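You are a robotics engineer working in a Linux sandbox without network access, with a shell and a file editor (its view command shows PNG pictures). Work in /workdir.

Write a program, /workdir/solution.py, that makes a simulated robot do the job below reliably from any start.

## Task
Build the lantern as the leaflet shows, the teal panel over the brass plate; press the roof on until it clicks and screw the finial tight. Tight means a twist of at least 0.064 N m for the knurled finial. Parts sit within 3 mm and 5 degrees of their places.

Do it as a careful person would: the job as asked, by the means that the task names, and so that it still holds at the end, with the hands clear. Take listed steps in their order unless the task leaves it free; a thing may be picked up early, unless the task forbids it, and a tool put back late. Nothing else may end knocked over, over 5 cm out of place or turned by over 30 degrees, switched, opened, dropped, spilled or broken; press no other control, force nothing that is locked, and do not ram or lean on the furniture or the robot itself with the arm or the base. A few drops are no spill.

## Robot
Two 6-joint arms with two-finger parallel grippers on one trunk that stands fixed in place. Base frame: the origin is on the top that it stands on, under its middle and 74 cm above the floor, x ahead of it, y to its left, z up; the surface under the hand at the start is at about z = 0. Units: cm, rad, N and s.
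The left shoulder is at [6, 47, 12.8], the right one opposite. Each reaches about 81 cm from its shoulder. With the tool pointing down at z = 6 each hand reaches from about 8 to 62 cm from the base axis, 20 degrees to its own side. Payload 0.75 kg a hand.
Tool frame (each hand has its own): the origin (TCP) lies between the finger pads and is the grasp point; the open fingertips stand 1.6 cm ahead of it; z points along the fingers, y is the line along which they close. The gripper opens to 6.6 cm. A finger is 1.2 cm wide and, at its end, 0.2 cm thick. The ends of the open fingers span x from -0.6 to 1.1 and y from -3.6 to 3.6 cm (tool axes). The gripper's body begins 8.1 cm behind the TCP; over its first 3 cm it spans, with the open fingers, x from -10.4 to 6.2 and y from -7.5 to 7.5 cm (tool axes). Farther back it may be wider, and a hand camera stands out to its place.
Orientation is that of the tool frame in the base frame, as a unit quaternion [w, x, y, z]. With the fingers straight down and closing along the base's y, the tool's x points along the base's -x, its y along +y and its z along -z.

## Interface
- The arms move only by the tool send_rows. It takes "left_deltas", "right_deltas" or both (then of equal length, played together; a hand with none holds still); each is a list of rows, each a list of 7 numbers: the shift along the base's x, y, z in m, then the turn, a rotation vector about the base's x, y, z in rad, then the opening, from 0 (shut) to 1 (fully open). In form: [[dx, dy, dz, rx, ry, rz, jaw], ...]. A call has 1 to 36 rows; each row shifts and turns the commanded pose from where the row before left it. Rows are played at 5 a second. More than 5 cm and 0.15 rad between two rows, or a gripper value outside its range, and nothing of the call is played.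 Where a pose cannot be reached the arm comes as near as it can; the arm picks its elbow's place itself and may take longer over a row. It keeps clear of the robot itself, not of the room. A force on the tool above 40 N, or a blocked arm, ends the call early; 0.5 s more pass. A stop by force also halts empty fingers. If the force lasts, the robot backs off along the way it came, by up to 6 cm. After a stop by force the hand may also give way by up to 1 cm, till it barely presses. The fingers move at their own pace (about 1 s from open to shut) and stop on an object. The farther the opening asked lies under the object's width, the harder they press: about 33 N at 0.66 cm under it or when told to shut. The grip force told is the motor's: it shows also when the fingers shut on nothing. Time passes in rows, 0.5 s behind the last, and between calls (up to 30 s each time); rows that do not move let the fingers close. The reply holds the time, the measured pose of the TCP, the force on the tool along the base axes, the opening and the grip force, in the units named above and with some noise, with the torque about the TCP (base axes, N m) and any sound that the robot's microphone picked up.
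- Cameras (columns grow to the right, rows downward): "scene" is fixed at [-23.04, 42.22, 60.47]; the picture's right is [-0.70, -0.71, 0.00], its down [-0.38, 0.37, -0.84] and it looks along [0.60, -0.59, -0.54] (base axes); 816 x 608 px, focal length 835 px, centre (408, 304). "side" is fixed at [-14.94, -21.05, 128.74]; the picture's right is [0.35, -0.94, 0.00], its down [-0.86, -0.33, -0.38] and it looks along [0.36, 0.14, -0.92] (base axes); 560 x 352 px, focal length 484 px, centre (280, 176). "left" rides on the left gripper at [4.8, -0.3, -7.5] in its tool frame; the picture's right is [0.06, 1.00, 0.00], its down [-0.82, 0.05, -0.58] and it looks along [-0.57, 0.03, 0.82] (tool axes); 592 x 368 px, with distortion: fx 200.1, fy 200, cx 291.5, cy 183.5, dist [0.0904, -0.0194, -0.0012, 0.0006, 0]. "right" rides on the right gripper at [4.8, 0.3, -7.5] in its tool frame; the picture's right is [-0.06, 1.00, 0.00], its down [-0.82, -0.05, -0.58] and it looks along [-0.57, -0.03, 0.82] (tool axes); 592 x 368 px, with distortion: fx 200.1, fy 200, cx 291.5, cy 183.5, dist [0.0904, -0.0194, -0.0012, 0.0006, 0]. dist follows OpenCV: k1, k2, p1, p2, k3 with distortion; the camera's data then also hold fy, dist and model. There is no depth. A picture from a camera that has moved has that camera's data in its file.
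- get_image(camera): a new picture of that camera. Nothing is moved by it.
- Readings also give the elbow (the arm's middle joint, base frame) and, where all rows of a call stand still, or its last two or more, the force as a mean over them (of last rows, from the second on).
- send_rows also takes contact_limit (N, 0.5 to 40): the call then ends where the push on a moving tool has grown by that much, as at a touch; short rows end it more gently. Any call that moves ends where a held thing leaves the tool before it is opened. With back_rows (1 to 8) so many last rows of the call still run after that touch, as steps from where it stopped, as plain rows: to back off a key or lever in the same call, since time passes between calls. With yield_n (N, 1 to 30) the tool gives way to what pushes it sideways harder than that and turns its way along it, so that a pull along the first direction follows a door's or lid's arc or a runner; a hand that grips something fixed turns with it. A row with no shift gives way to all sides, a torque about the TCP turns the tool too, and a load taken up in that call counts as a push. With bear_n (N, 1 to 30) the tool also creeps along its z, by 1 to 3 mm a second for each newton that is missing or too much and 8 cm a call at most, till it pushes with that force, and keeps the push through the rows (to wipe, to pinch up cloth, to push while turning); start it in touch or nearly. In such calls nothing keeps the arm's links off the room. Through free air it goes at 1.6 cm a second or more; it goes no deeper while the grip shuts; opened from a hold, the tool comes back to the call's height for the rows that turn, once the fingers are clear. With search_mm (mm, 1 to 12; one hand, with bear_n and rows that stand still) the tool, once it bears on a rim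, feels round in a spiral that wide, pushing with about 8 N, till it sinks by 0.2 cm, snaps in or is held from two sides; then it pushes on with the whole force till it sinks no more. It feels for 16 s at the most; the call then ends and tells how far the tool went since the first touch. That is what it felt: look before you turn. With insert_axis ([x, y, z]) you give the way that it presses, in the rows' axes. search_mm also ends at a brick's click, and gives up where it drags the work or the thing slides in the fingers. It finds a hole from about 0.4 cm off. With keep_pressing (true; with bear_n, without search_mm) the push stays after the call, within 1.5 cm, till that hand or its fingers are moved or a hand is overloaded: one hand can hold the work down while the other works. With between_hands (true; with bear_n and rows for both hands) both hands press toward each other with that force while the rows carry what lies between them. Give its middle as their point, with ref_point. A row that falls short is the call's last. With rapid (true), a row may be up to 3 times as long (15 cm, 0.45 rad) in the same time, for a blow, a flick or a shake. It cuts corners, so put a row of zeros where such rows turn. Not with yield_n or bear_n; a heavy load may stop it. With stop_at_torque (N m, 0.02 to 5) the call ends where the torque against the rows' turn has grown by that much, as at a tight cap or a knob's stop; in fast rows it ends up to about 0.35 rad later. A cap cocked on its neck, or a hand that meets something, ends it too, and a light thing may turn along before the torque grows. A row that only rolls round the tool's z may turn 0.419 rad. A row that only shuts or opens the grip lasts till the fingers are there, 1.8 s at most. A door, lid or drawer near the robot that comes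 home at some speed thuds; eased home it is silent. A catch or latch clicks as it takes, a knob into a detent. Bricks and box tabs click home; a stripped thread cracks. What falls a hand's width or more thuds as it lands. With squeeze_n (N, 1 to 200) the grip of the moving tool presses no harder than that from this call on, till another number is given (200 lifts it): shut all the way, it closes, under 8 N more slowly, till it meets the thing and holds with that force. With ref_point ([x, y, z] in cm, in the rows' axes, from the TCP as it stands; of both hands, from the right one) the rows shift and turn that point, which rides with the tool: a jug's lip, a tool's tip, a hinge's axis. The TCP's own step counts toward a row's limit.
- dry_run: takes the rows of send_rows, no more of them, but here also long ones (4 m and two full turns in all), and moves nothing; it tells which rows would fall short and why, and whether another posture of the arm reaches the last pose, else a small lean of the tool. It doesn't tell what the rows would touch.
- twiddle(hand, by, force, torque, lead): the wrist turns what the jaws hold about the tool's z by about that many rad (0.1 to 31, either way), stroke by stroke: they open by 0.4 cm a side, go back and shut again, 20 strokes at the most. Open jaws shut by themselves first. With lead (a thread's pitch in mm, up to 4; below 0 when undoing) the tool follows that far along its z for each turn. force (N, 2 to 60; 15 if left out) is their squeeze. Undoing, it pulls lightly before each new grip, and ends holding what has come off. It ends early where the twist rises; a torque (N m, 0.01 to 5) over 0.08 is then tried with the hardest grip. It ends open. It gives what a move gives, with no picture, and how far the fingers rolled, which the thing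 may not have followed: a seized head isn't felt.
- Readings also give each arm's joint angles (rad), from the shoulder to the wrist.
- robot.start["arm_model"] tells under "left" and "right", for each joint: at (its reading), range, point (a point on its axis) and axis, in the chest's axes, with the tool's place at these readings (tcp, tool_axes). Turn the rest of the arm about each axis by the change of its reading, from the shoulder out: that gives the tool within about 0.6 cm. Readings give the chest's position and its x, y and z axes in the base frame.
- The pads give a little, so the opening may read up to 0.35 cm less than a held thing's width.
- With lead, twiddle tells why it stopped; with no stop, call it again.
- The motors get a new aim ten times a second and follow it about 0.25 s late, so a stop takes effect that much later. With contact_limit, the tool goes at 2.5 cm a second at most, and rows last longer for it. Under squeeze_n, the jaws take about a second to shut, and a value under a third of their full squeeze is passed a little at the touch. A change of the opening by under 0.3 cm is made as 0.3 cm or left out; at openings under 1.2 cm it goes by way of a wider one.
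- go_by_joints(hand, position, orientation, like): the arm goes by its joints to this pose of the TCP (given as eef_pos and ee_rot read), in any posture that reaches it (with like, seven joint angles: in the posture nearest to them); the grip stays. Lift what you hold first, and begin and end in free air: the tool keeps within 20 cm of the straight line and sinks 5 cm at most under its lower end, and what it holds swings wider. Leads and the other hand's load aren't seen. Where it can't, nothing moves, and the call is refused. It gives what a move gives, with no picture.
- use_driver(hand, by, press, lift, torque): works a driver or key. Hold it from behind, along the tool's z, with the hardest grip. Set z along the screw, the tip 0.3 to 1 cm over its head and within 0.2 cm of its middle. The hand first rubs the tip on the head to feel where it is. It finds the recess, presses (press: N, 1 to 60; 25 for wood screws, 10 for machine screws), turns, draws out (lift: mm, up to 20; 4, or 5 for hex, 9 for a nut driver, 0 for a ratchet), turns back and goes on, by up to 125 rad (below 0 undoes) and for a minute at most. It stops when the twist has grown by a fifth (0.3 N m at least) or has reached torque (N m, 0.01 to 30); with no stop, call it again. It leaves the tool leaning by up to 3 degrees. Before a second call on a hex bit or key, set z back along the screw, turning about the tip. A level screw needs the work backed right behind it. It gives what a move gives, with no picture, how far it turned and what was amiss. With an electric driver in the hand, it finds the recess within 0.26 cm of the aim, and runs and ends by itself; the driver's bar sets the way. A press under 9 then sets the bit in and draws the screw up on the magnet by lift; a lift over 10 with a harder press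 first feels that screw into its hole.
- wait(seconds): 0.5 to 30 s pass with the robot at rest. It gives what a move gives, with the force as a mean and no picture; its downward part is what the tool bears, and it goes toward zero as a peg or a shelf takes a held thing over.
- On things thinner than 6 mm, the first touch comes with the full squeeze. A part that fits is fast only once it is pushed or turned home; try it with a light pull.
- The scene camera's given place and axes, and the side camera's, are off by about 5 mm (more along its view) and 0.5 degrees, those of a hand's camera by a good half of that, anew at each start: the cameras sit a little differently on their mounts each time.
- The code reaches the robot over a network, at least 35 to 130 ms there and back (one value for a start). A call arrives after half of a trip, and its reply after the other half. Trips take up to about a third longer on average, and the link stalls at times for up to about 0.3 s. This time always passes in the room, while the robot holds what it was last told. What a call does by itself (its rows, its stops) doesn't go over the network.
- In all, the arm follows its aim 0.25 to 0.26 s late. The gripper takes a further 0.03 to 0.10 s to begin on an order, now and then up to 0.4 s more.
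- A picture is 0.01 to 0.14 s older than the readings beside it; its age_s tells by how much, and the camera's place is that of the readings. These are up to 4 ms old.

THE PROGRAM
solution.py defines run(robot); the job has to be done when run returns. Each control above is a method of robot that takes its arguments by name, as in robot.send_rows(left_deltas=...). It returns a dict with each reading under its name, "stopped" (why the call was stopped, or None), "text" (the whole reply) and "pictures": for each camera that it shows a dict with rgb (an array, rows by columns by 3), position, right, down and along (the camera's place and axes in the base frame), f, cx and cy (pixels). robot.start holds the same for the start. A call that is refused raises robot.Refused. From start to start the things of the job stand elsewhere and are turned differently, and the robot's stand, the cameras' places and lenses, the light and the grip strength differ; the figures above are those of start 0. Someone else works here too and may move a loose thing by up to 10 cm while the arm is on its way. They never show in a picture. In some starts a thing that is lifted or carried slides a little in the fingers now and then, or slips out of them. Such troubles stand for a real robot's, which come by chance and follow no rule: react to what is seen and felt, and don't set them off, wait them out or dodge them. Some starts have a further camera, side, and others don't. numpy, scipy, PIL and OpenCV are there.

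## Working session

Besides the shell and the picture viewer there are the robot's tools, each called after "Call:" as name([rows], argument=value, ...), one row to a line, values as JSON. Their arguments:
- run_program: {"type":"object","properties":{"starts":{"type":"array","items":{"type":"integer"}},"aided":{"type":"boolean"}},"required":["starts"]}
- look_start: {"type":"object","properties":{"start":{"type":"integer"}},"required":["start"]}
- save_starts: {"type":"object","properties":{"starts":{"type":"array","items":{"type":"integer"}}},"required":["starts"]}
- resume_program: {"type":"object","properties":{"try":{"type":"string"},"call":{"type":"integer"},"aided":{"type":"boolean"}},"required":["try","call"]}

Start 0 reads:
t: 0.0
left_eef_pos: [32.78, 13.46, 25.41]
left_ee_rot: [-0.003, 0.0, 1.0, 0.004]
left_contact_force: [-0.6, 0.0, -0.8]
left_moment: [0.0, -0.03, -0.01]
left_width: 6.6
left_grasp_force: 0.0
left_joint angles: [0.897, 0.265, 0.0, 1.131, 0.0, 1.758, 0.895]
left_elbow: [14.48, 36.39, 40.22]
right_eef_pos: [31.08, -17.03, 27.66]
right_ee_rot: [-0.004, -0.002, 1.0, -0.004]
right_contact_force: [0.1, -0.2, 0.2]
right_moment: [0.03, -0.04, 0.01]
right_width: 6.6
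right_grasp_force: 0.1
right_joint angles: [0.874, 0.133, 0.0, 1.241, 0.0, 1.78, 0.871]
right_elbow: [12.3, -39.4, 41.8]
chest position: [0.01, 0.01, 12.78]
chest axes: [[1.0, 0.0004, 0.0], [-0.0004, 1.0, 0.0], [0.0, 0.0, 1.0]]
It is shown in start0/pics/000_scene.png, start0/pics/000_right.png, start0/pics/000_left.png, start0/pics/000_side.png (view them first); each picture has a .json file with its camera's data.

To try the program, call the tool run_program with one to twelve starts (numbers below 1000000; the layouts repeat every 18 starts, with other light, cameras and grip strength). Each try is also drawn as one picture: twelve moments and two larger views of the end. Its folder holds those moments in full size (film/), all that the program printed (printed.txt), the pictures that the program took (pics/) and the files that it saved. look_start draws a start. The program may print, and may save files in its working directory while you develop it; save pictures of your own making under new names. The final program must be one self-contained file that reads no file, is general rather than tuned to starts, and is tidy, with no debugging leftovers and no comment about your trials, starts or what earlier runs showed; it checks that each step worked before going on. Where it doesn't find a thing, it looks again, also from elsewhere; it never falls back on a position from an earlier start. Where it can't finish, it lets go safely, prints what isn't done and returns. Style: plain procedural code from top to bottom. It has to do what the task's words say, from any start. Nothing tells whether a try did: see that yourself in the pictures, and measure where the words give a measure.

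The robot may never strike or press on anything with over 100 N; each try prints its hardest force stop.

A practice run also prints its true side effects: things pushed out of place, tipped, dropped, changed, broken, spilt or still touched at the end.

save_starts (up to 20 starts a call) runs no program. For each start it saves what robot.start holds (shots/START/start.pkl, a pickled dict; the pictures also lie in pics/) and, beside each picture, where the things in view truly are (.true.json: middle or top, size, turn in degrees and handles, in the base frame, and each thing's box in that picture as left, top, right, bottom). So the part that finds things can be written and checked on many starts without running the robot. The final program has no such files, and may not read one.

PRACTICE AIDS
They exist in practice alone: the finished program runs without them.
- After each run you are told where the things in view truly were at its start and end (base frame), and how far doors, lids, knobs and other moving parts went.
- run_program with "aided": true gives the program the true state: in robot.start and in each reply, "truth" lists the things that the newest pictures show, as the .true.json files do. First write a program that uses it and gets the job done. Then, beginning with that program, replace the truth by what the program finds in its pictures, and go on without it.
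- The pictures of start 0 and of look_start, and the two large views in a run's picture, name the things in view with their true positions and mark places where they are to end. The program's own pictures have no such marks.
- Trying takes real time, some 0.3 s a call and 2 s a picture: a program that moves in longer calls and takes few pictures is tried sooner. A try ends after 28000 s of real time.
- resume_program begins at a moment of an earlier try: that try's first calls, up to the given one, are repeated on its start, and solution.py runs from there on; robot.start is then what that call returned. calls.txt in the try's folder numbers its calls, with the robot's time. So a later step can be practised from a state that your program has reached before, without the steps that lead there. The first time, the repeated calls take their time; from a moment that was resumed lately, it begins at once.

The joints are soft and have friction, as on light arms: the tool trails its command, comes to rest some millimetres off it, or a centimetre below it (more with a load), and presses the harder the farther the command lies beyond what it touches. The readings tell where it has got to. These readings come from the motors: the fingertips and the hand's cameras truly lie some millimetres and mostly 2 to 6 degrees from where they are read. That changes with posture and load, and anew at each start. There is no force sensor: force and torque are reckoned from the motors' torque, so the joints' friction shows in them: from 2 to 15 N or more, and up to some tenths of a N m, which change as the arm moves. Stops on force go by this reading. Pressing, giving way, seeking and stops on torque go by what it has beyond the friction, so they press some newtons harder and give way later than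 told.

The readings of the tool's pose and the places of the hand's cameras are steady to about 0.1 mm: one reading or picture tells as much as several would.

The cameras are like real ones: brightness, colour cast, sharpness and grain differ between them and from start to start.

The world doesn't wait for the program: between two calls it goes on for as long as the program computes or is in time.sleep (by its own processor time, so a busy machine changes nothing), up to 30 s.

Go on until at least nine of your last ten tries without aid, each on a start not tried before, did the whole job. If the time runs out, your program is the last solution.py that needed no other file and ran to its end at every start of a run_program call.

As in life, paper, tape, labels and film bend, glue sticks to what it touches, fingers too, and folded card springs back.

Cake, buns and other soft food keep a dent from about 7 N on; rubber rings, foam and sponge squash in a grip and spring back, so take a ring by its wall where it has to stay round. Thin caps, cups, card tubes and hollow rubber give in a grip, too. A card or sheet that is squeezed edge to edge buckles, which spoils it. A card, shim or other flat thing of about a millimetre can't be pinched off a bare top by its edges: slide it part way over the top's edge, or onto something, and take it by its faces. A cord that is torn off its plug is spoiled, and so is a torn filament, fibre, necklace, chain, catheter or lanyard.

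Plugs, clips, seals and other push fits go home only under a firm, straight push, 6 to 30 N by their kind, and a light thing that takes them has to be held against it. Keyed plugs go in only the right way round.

```bash
cd /workdir; ls -laR . | head -50; for f in start0/pics/*.json; do echo $f; cat $f; echo; done; nproc; free -g; python3 -V; pip list 2>/dev/null
```

```text
.:
total 16
drwxr-xr-x  4 agent agent 4096 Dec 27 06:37 .
drwxr-xr-x 22 root  root  4096 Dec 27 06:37 ..
drwxr-xr-x  2 agent agent 4096 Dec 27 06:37 pics
drwxr-xr-x  3 agent agent 4096 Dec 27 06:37 start0

./pics:
total 8
drwxr-xr-x 2 agent agent 4096 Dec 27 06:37 .
drwxr-xr-x 4 agent agent 4096 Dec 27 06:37 ..

./start0:
total 12
drwxr-xr-x 3 agent agent 4096 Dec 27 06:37 .
drwxr-xr-x 4 agent agent 4096 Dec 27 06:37 ..
drwxr-xr-x 2 agent agent 4096 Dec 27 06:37 pics

./start0/pics:
total 1816
drwxr-xr-x 2 agent agent   4096 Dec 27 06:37 .
drwxr-xr-x 3 agent agent   4096 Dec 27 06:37 ..
-rw-r--r-- 1 agent agent    273 Jan  1  1970 000_left.json
-rw-r--r-- 1 agent agent 298139 Jan  1  1970 000_left.png
-rw-r--r-- 1 agent agent    275 Jan  1  1970 000_right.json
-rw-r--r-- 1 agent agent 344529 Jan  1  1970 000_right.png
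-rw-r--r-- 1 agent agent    196 Jan  1  1970 000_scene.json
-rw-r--r-- 1 agent agent 841964 Jan  1  1970 000_scene.png
-rw-r--r-- 1 agent agent    197 Jan  1  1970 000_side.json
-rw-r--r-- 1 agent agent 340486 Jan  1  1970 000_side.png
start0/pics/000_left.json
{"position": [28.16, 13.08, 32.9], "right": [-0.0612, 0.9981, 0.0084], "down": [0.8209, 0.0456, 0.5692], "along": [0.5677, 0.0418, -0.8222], "f": 200.1, "cx": 291.5, "cy": 183.5, "fy": 200.0, "dist": [0.0904, -0.0194, -0.0012, 0.0006, 0], "model": "radial", "age_s": 0.106}
start0/pics/000_right.json
{"position": [26.38, -16.58, 35.32], "right": [0.0552, 0.9985, -0.0094], "down": [0.8209, -0.04, 0.5697], "along": [0.5684, -0.0391, -0.8218], "f": 200.1, "cx": 291.5, "cy": 183.5, "fy": 200.0, "dist": [0.0904, -0.0194, -0.0012, 0.0006, 0], "model": "radial", "age_s": 0.104}
start0/pics/000_scene.json
{"position": [-23.04, 42.22, 60.47], "right": [-0.7004, -0.7138, 0.0], "down": [-0.382, 0.3749, -0.8447], "along": [0.6029, -0.5916, -0.5352], "f": 835.2, "cx": 408.0, "cy": 304.0, "age_s": 0.121}
start0/pics/000_side.json
{"position": [-14.94, -21.05, 128.74], "right": [0.3543, -0.9351, 0.0], "down": [-0.8642, -0.3275, -0.382], "along": [0.3572, 0.1354, -0.9242], "f": 483.6, "cx": 280.0, "cy": 176.0, "age_s": 0.114}
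2
               total        used        free      shared  buff/cache   available
Mem:               3           0           3           0           0           3
Swap:              0           0           0
Python 3.13.15
```

View /workdir/start0/pics/000_scene.png

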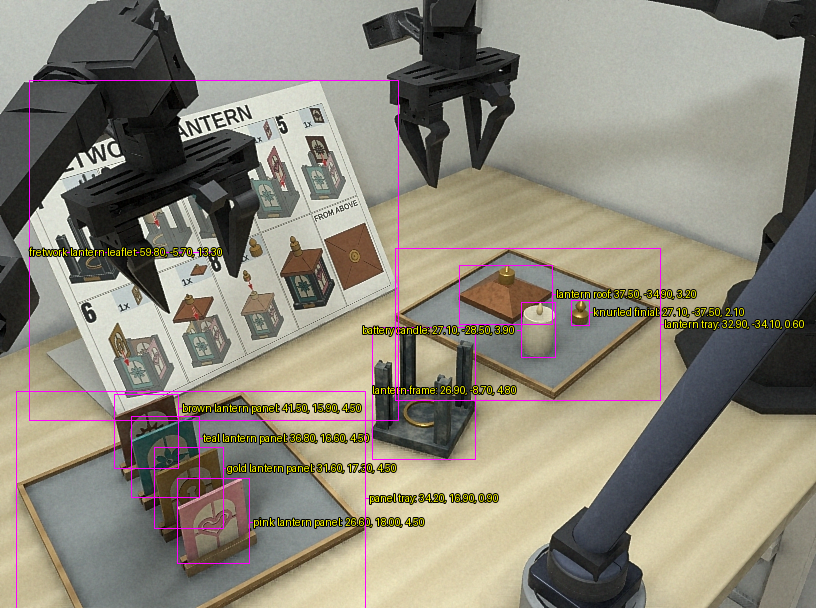

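View /workdir/start0/pics/000_right.png

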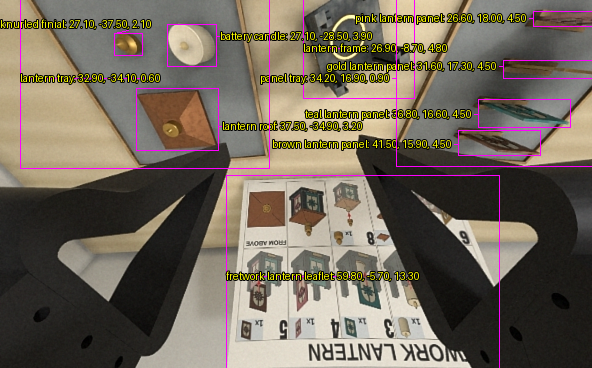

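View /workdir/start0/pics/000_left.png

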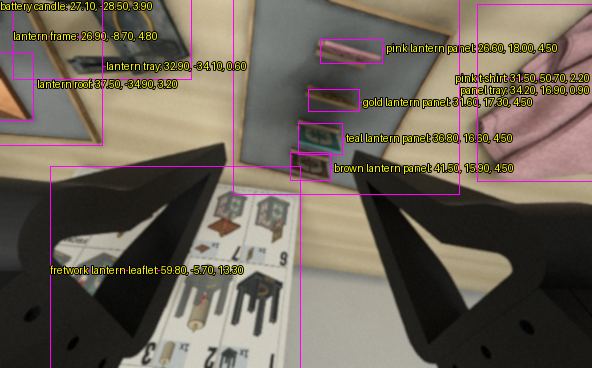

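View /workdir/start0/pics/000_side.png

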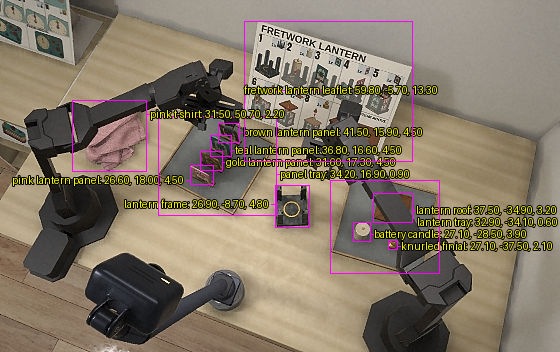

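Call:
save_starts(starts=[0,1,2,3,4,5,6,7,8,9,10,11,12,13,14,15,16,17])

```text
shots/0: start.pkl, pics/000_scene.true.json, pics/000_right.true.json, pics/000_left.true.json, pics/000_side.true.json
shots/1: start.pkl, pics/000_scene.true.json, pics/000_right.true.json, pics/000_left.true.json, pics/000_side.true.json
shots/2: start.pkl, pics/000_scene.true.json, pics/000_right.true.json, pics/000_left.true.json, pics/000_side.true.json
shots/3: start.pkl, pics/000_scene.true.json, pics/000_right.true.json, pics/000_left.true.json, pics/000_side.true.json
shots/4: start.pkl, pics/000_scene.true.json, pics/000_right.true.json, pics/000_left.true.json, pics/000_side.true.json
shots/5: start.pkl, pics/000_scene.true.json, pics/000_right.true.json, pics/000_left.true.json, pics/000_side.true.json
shots/6: start.pkl, pics/000_scene.true.json, pics/000_right.true.json, pics/000_left.true.json, pics/000_side.true.json
shots/7: start.pkl, pics/000_scene.true.json, pics/000_right.true.json, pics/000_left.true.json, pics/000_side.true.json
shots/8: start.pkl, pics/000_scene.true.json, pics/000_right.true.json, pics/000_left.true.json, pics/000_side.true.json
shots/9: start.pkl, pics/000_scene.true.json, pics/000_right.true.json, pics/000_left.true.json, pics/000_side.true.json
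shots/10: start.pkl, pics/000_scene.true.json, pics/000_right.true.json, pics/000_left.true.json, pics/000_side.true.json
shots/11: start.pkl, pics/000_scene.true.json, pics/000_right.true.json, pics/000_left.true.json, pics/000_side.true.json
shots/12: start.pkl, pics/000_scene.true.json, pics/000_right.true.json, pics/000_left.true.json, pics/000_side.true.json
shots/13: start.pkl, pics/000_scene.true.json, pics/000_right.true.json, pics/000_left.true.json, pics/000_side.true.json
shots/14: start.pkl, pics/000_scene.true.json, pics/000_right.true.json, pics/000_left.true.json, pics/000_side.true.json
shots/15: start.pkl, pics/000_scene.true.json, pics/000_right.true.json, pics/000_left.true.json, pics/000_side.true.json
shots/16: start.pkl, pics/000_scene.true.json, pics/000_right.true.json, pics/000_left.true.json, pics/000_side.true.json
shots/17: start.pkl, pics/000_scene.true.json, pics/000_right.true.json, pics/000_left.true.json, pics/000_side.true.json
```

```bash
cd /workdir; ls -R shots | head -40; ls pics | head; python3 -c "
import numpy, scipy, cv2, PIL
print(numpy.__version__, scipy.__version__, cv2.__version__, PIL.__version__)"; python3 -c "import matplotlib" ; python3 -c "import torch"; python3 -c "import sklearn"; which gcc g++ cc
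```

```text
shots:
0
1
10
11
12
13
14
15
16
17
2
3
4
5
6
7
8
9

shots/0:
pics
start.pkl

shots/0/pics:
000_left.json
000_left.png
000_left.true.json
000_right.json
000_right.png
000_right.true.json
000_scene.json
000_scene.png
000_scene.true.json
000_side.json
000_side.png
000_side.true.json

shots/1:
pics
2.3.5 1.16.1 4.12.0 12.3.0Traceback (most recent call last):
  File "<string>", line 1, in <module>
    import matplotlib
ModuleNotFoundError: No module named 'matplotlib'
Traceback (most recent call last):
  File "<string>", line 1, in <module>
    import torch
ModuleNotFoundError: No module named 'torch'
Traceback (most recent call last):
  File "<string>", line 1, in <module>
    import sklearn
ModuleNotFoundError: No module named 'sklearn'
which: no gcc in (/usr/local/sbin:/usr/local/bin:/usr/sbin:/usr/bin:/sbin:/bin)
which: no g++ in (/usr/local/sbin:/usr/local/bin:/usr/sbin:/usr/bin:/sbin:/bin)
which: no cc in (/usr/local/sbin:/usr/local/bin:/usr/sbin:/usr/bin:/sbin:/bin)
```

```bash
cd /workdir; cat shots/0/pics/000_scene.true.json; echo; python3 -c "
import pickle
d=pickle.load(open('shots/0/start.pkl','rb'))
for k,v in d.items():
    if k=='pictures':
        for c,p in v.items():
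            print(c,{a:(b if a!='rgb' else b.shape) for a,b in p.items()})
    else: print(k,':',v)
"
mkdir -p tmp; python3 -c "
from PIL import Image, ImageDraw
for g in range(3):
    M=Image.new('RGB',(816*3,608*2))
    for i in range(6):
        s=g*6+i
        im=Image.open(f'shots/{s}/pics/000_scene.png').convert('RGB'); print(s,im.size)
        ImageDraw.Draw(im).text((5,5),str(s),fill=(255,0,0))
        M.paste(im,((i%3)*816,(i//3)*608))
    M.save(f'tmp/m{g}.png')
"
```

```text
{"time_s": 0.0, "things": [{"name": "lantern frame", "centre": [26.9, -8.7, 4.8], "size": [8.8, 8.9, 9.6], "yaw": 23.0, "tilt": 0, "foot_top_z": [0.0, 9.6], "box": [372, 327, 475, 459]}, {"name": "teal lantern panel", "centre": [36.8, 16.6, 4.5], "size": [5.9, 0.3, 7.9], "yaw": -98.0, "tilt": 2, "foot_top_z": [0.6, 8.5], "box": [131, 416, 199, 497]}, {"name": "pink lantern panel", "centre": [26.6, 18.0, 4.5], "size": [5.9, 0.3, 7.9], "yaw": -98.0, "tilt": 2, "foot_top_z": [0.6, 8.5], "box": [177, 478, 249, 563]}, {"name": "brown lantern panel", "centre": [41.5, 15.9, 4.5], "size": [5.9, 0.3, 7.9], "yaw": -98.0, "tilt": 2, "foot_top_z": [0.6, 8.5], "box": [114, 394, 178, 468]}, {"name": "gold lantern panel", "centre": [31.6, 17.3, 4.5], "size": [5.9, 0.3, 7.9], "yaw": -98.0, "tilt": 2, "foot_top_z": [0.6, 8.5], "box": [154, 447, 223, 528]}, {"name": "battery candle", "centre": [27.1, -28.5, 3.9], "size": [3.8, 3.8, 6.7], "yaw": -86.0, "tilt": 0, "foot_top_z": [0.6, 7.3], "box": [521, 302, 555, 357]}, {"name": "lantern roof", "centre": [37.5, -34.9, 3.2], "size": [9.0, 9.0, 5.2], "yaw": -86.0, "tilt": 0, "foot_top_z": [0.6, 5.8], "box": [459, 265, 552, 324]}, {"name": "knurled finial", "centre": [27.1, -37.5, 2.1], "size": [2.2, 2.2, 3.1], "yaw": -86.0, "tilt": 0, "foot_top_z": [0.6, 3.7],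 "box": [571, 300, 589, 325]}, {"name": "panel tray", "centre": [34.2, 16.9, 0.9], "size": [25.0, 25.0, 1.8], "yaw": -98.0, "tilt": 0, "foot_top_z": [0.0, 1.8], "box": [16, 391, 365, 608]}, {"name": "lantern tray", "centre": [32.9, -34.1, 0.6], "size": [25.0, 25.0, 1.1], "yaw": -86.0, "tilt": 0, "foot_top_z": [0.0, 1.1], "box": [395, 248, 660, 400]}, {"name": "fretwork lantern leaflet", "centre": [59.8, -5.7, 13.3], "size": [42.0, 19.3, 26.5], "yaw": -90.0, "tilt": 0, "foot_top_z": [0.0, 26.5], "box": [29, 80, 398, 420]}, {"name": "pink t-shirt", "centre": [31.5, 50.7, 2.2], "corners": [[19.9, 45.1, 0.5], [33.3, 39.6, 1.5], [41.0, 51.1, 1.7], [28.4, 61.3, 1.0]], "top_z": 6.5, "own_corners": [[33.8, 45.7, 0.3], [30.9, 51.1, 0.2], [37.7, 54.0, 0.1], [20.0, 46.3, 0.2]], "lies_open": 0.22, "neck": [28.0, 55.2, 0.2]}]}
stopped : None
text : t: 0.0
left_eef_pos: [32.78, 13.46, 25.41]
left_ee_rot: [-0.003, 0.0, 1.0, 0.004]
left_contact_force: [-0.6, 0.0, -0.8]
left_moment: [0.0, -0.03, -0.01]
left_width: 6.6
left_grasp_force: 0.0
left_joint angles: [0.897, 0.265, 0.0, 1.131, 0.0, 1.758, 0.895]
left_elbow: [14.48, 36.39, 40.22]
right_eef_pos: [31.08, -17.03, 27.66]
right_ee_rot: [-0.004, -0.002, 1.0, -0.004]
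right_contact_force: [0.1, -0.2, 0.2]
right_moment: [0.03, -0.04, 0.01]
right_width: 6.6
right_grasp_force: 0.1
right_joint angles: [0.874, 0.133, 0.0, 1.241, 0.0, 1.78, 0.871]
right_elbow: [12.3, -39.4, 41.8]
chest position: [0.01, 0.01, 12.78]
chest axes: [[1.0, 0.0004, 0.0], [-0.0004, 1.0, 0.0], [0.0, 0.0, 1.0]]
t : 0.0
left_eef_pos : [32.78, 13.46, 25.41]
left_ee_rot : [-0.003, 0.0, 1.0, 0.004]
left_contact_force : [-0.6, 0.0, -0.8]
left_moment : [0.0, -0.03, -0.01]
left_width : 6.6
left_grasp_force : 0.0
left_joint angles : [0.897, 0.265, 0.0, 1.131, 0.0, 1.758, 0.895]
left_elbow : [14.48, 36.39, 40.22]
right_eef_pos : [31.08, -17.03, 27.66]
right_ee_rot : [-0.004, -0.002, 1.0, -0.004]
right_contact_force : [0.1, -0.2, 0.2]
right_moment : [0.03, -0.04, 0.01]
right_width : 6.6
right_grasp_force : 0.1
right_joint angles : [0.874, 0.133, 0.0, 1.241, 0.0, 1.78, 0.871]
right_elbow : [12.3, -39.4, 41.8]
chest position : [0.01, 0.01, 12.78]
chest axes : [[1.0, 0.0004, 0.0], [-0.0004, 1.0, 0.0], [0.0, 0.0, 1.0]]
scene {'position': array([-23.04,  42.22,  60.47]), 'right': array([-0.7004, -0.7138,  0.    ]), 'down': array([-0.382 ,  0.3749, -0.8447]), 'along': array([ 0.6029, -0.5916, -0.5352]), 'f': 835.2, 'cx': 408.0, 'cy': 304.0, 'age_s': 0.121, 'rgb': (608, 816, 3)}
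right {'position': array([ 26.38, -16.58,  35.32]), 'right': array([ 0.0552,  0.9985, -0.0094]), 'down': array([ 0.8209, -0.04  ,  0.5697]), 'along': array([ 0.5684, -0.0391, -0.8218]), 'f': 200.1, 'cx': 291.5, 'cy': 183.5, 'fy': 200.0, 'dist': array([ 0.0904, -0.0194, -0.0012,  0.0006,  0.    ]), 'model': 'radial', 'age_s': 0.104, 'rgb': (368, 592, 3)}
left {'position': array([28.16, 13.08, 32.9 ]), 'right': array([-0.0612,  0.9981,  0.0084]), 'down': array([0.8209, 0.0456, 0.5692]), 'along': array([ 0.5677,  0.0418, -0.8222]), 'f': 200.1, 'cx': 291.5, 'cy': 183.5, 'fy': 200.0, 'dist': array([ 0.0904, -0.0194, -0.0012,  0.0006,  0.    ]), 'model': 'radial', 'age_s': 0.106, 'rgb': (368, 592, 3)}
side {'position': array([-14.94, -21.05, 128.74]), 'right': array([ 0.3543, -0.9351,  0.    ]), 'down': array([-0.8642, -0.3275, -0.382 ]), 'along': array([ 0.3572,  0.1354, -0.9242]), 'f': 483.6, 'cx': 280.0, 'cy': 176.0, 'age_s': 0.114, 'rgb': (352, 560, 3)}
arm_model : {'left': {'at': [0.89675, 0.26529, 0.0, 1.13115, 0.00035, 1.75685, 0.89588], 'range': [[-3.05433, 3.05433], [-1.81514, 1.22173], [0.0, 0.0], [0.03491, 3.10669], [-3.05433, 3.05433], [-1.8326, 2.19911], [-3.05433, 3.05433]], 'point': [[6.0, 47.0, -4.8], [6.0, 47.0, 0.0], [6.0, 47.0, 0.0], [14.5, 36.36, 27.39], [26.79, 20.97, 30.86], [32.94, 13.28, 32.6], [32.86, 13.37, 22.12]], 'axis': [[0.0, 0.0, -1.0], [0.7813, 0.6242, 0.0], [0.0, 0.0, 0.0], [0.7813, 0.6242, 0.0], [-0.6147, 0.7695, -0.1735], [0.7813, 0.6241, -0.0004], [0.0075, -0.0088, 0.9999]], 'slides': [False, False, False, False, False, False, False], 'tcp': [32.79, 13.46, 12.62], 'tool_axes': [[-1.0, 0.0001, 0.0067], [0.0002, 1.0, 0.0088], [-0.0067, 0.0088, -0.9999]]}, 'right': {'at': [0.87406, 0.13265, 0.0, 1.24023, 0.00035, 1.77954, 0.8704], 'range': [[-3.05433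, 3.05433], [-1.81514, 1.22173], [0.0, 0.0], [0.03491, 3.10669], [-3.05433, 3.05433], [-1.8326, 2.19911], [-3.05433, 3.05433]], 'point': [[6.0, -47.0, -4.8], [6.0, -47.0, 0.0], [6.0, -47.0, 0.0], [12.33, -39.43, 28.95], [24.92, -24.39, 32.89], [31.21, -16.87, 34.85], [31.14, -16.96, 24.38]], 'axis': [[0.0, 0.0, 1.0], [-0.7669, 0.6417, 0.0], [0.0, 0.0, 0.0], [-0.7669, 0.6417, 0.0], [0.6292, 0.7519, 0.1967], [-0.767, 0.6417, 0.0003], [-0.0071, -0.008, -0.9999]], 'slides': [False, False, False, False, False, False, False], 'tcp': [31.08, -17.03, 14.88], 'tool_axes': [[-1.0, -0.0028, 0.0064], [-0.0029, 1.0, -0.008], [-0.0063, -0.008, -0.9999]]}}
0 (816, 608)
1 (816, 608)
2 (816, 608)
3 (816, 608)
4 (816, 608)
5 (816, 608)
6 (816, 608)
7 (816, 608)
8 (816, 608)
9 (816, 608)
10 (816, 608)
11 (816, 608)
12 (816, 608)
13 (816, 608)
14 (816, 608)
15 (816, 608)
16 (816, 608)
17 (816, 608)
```

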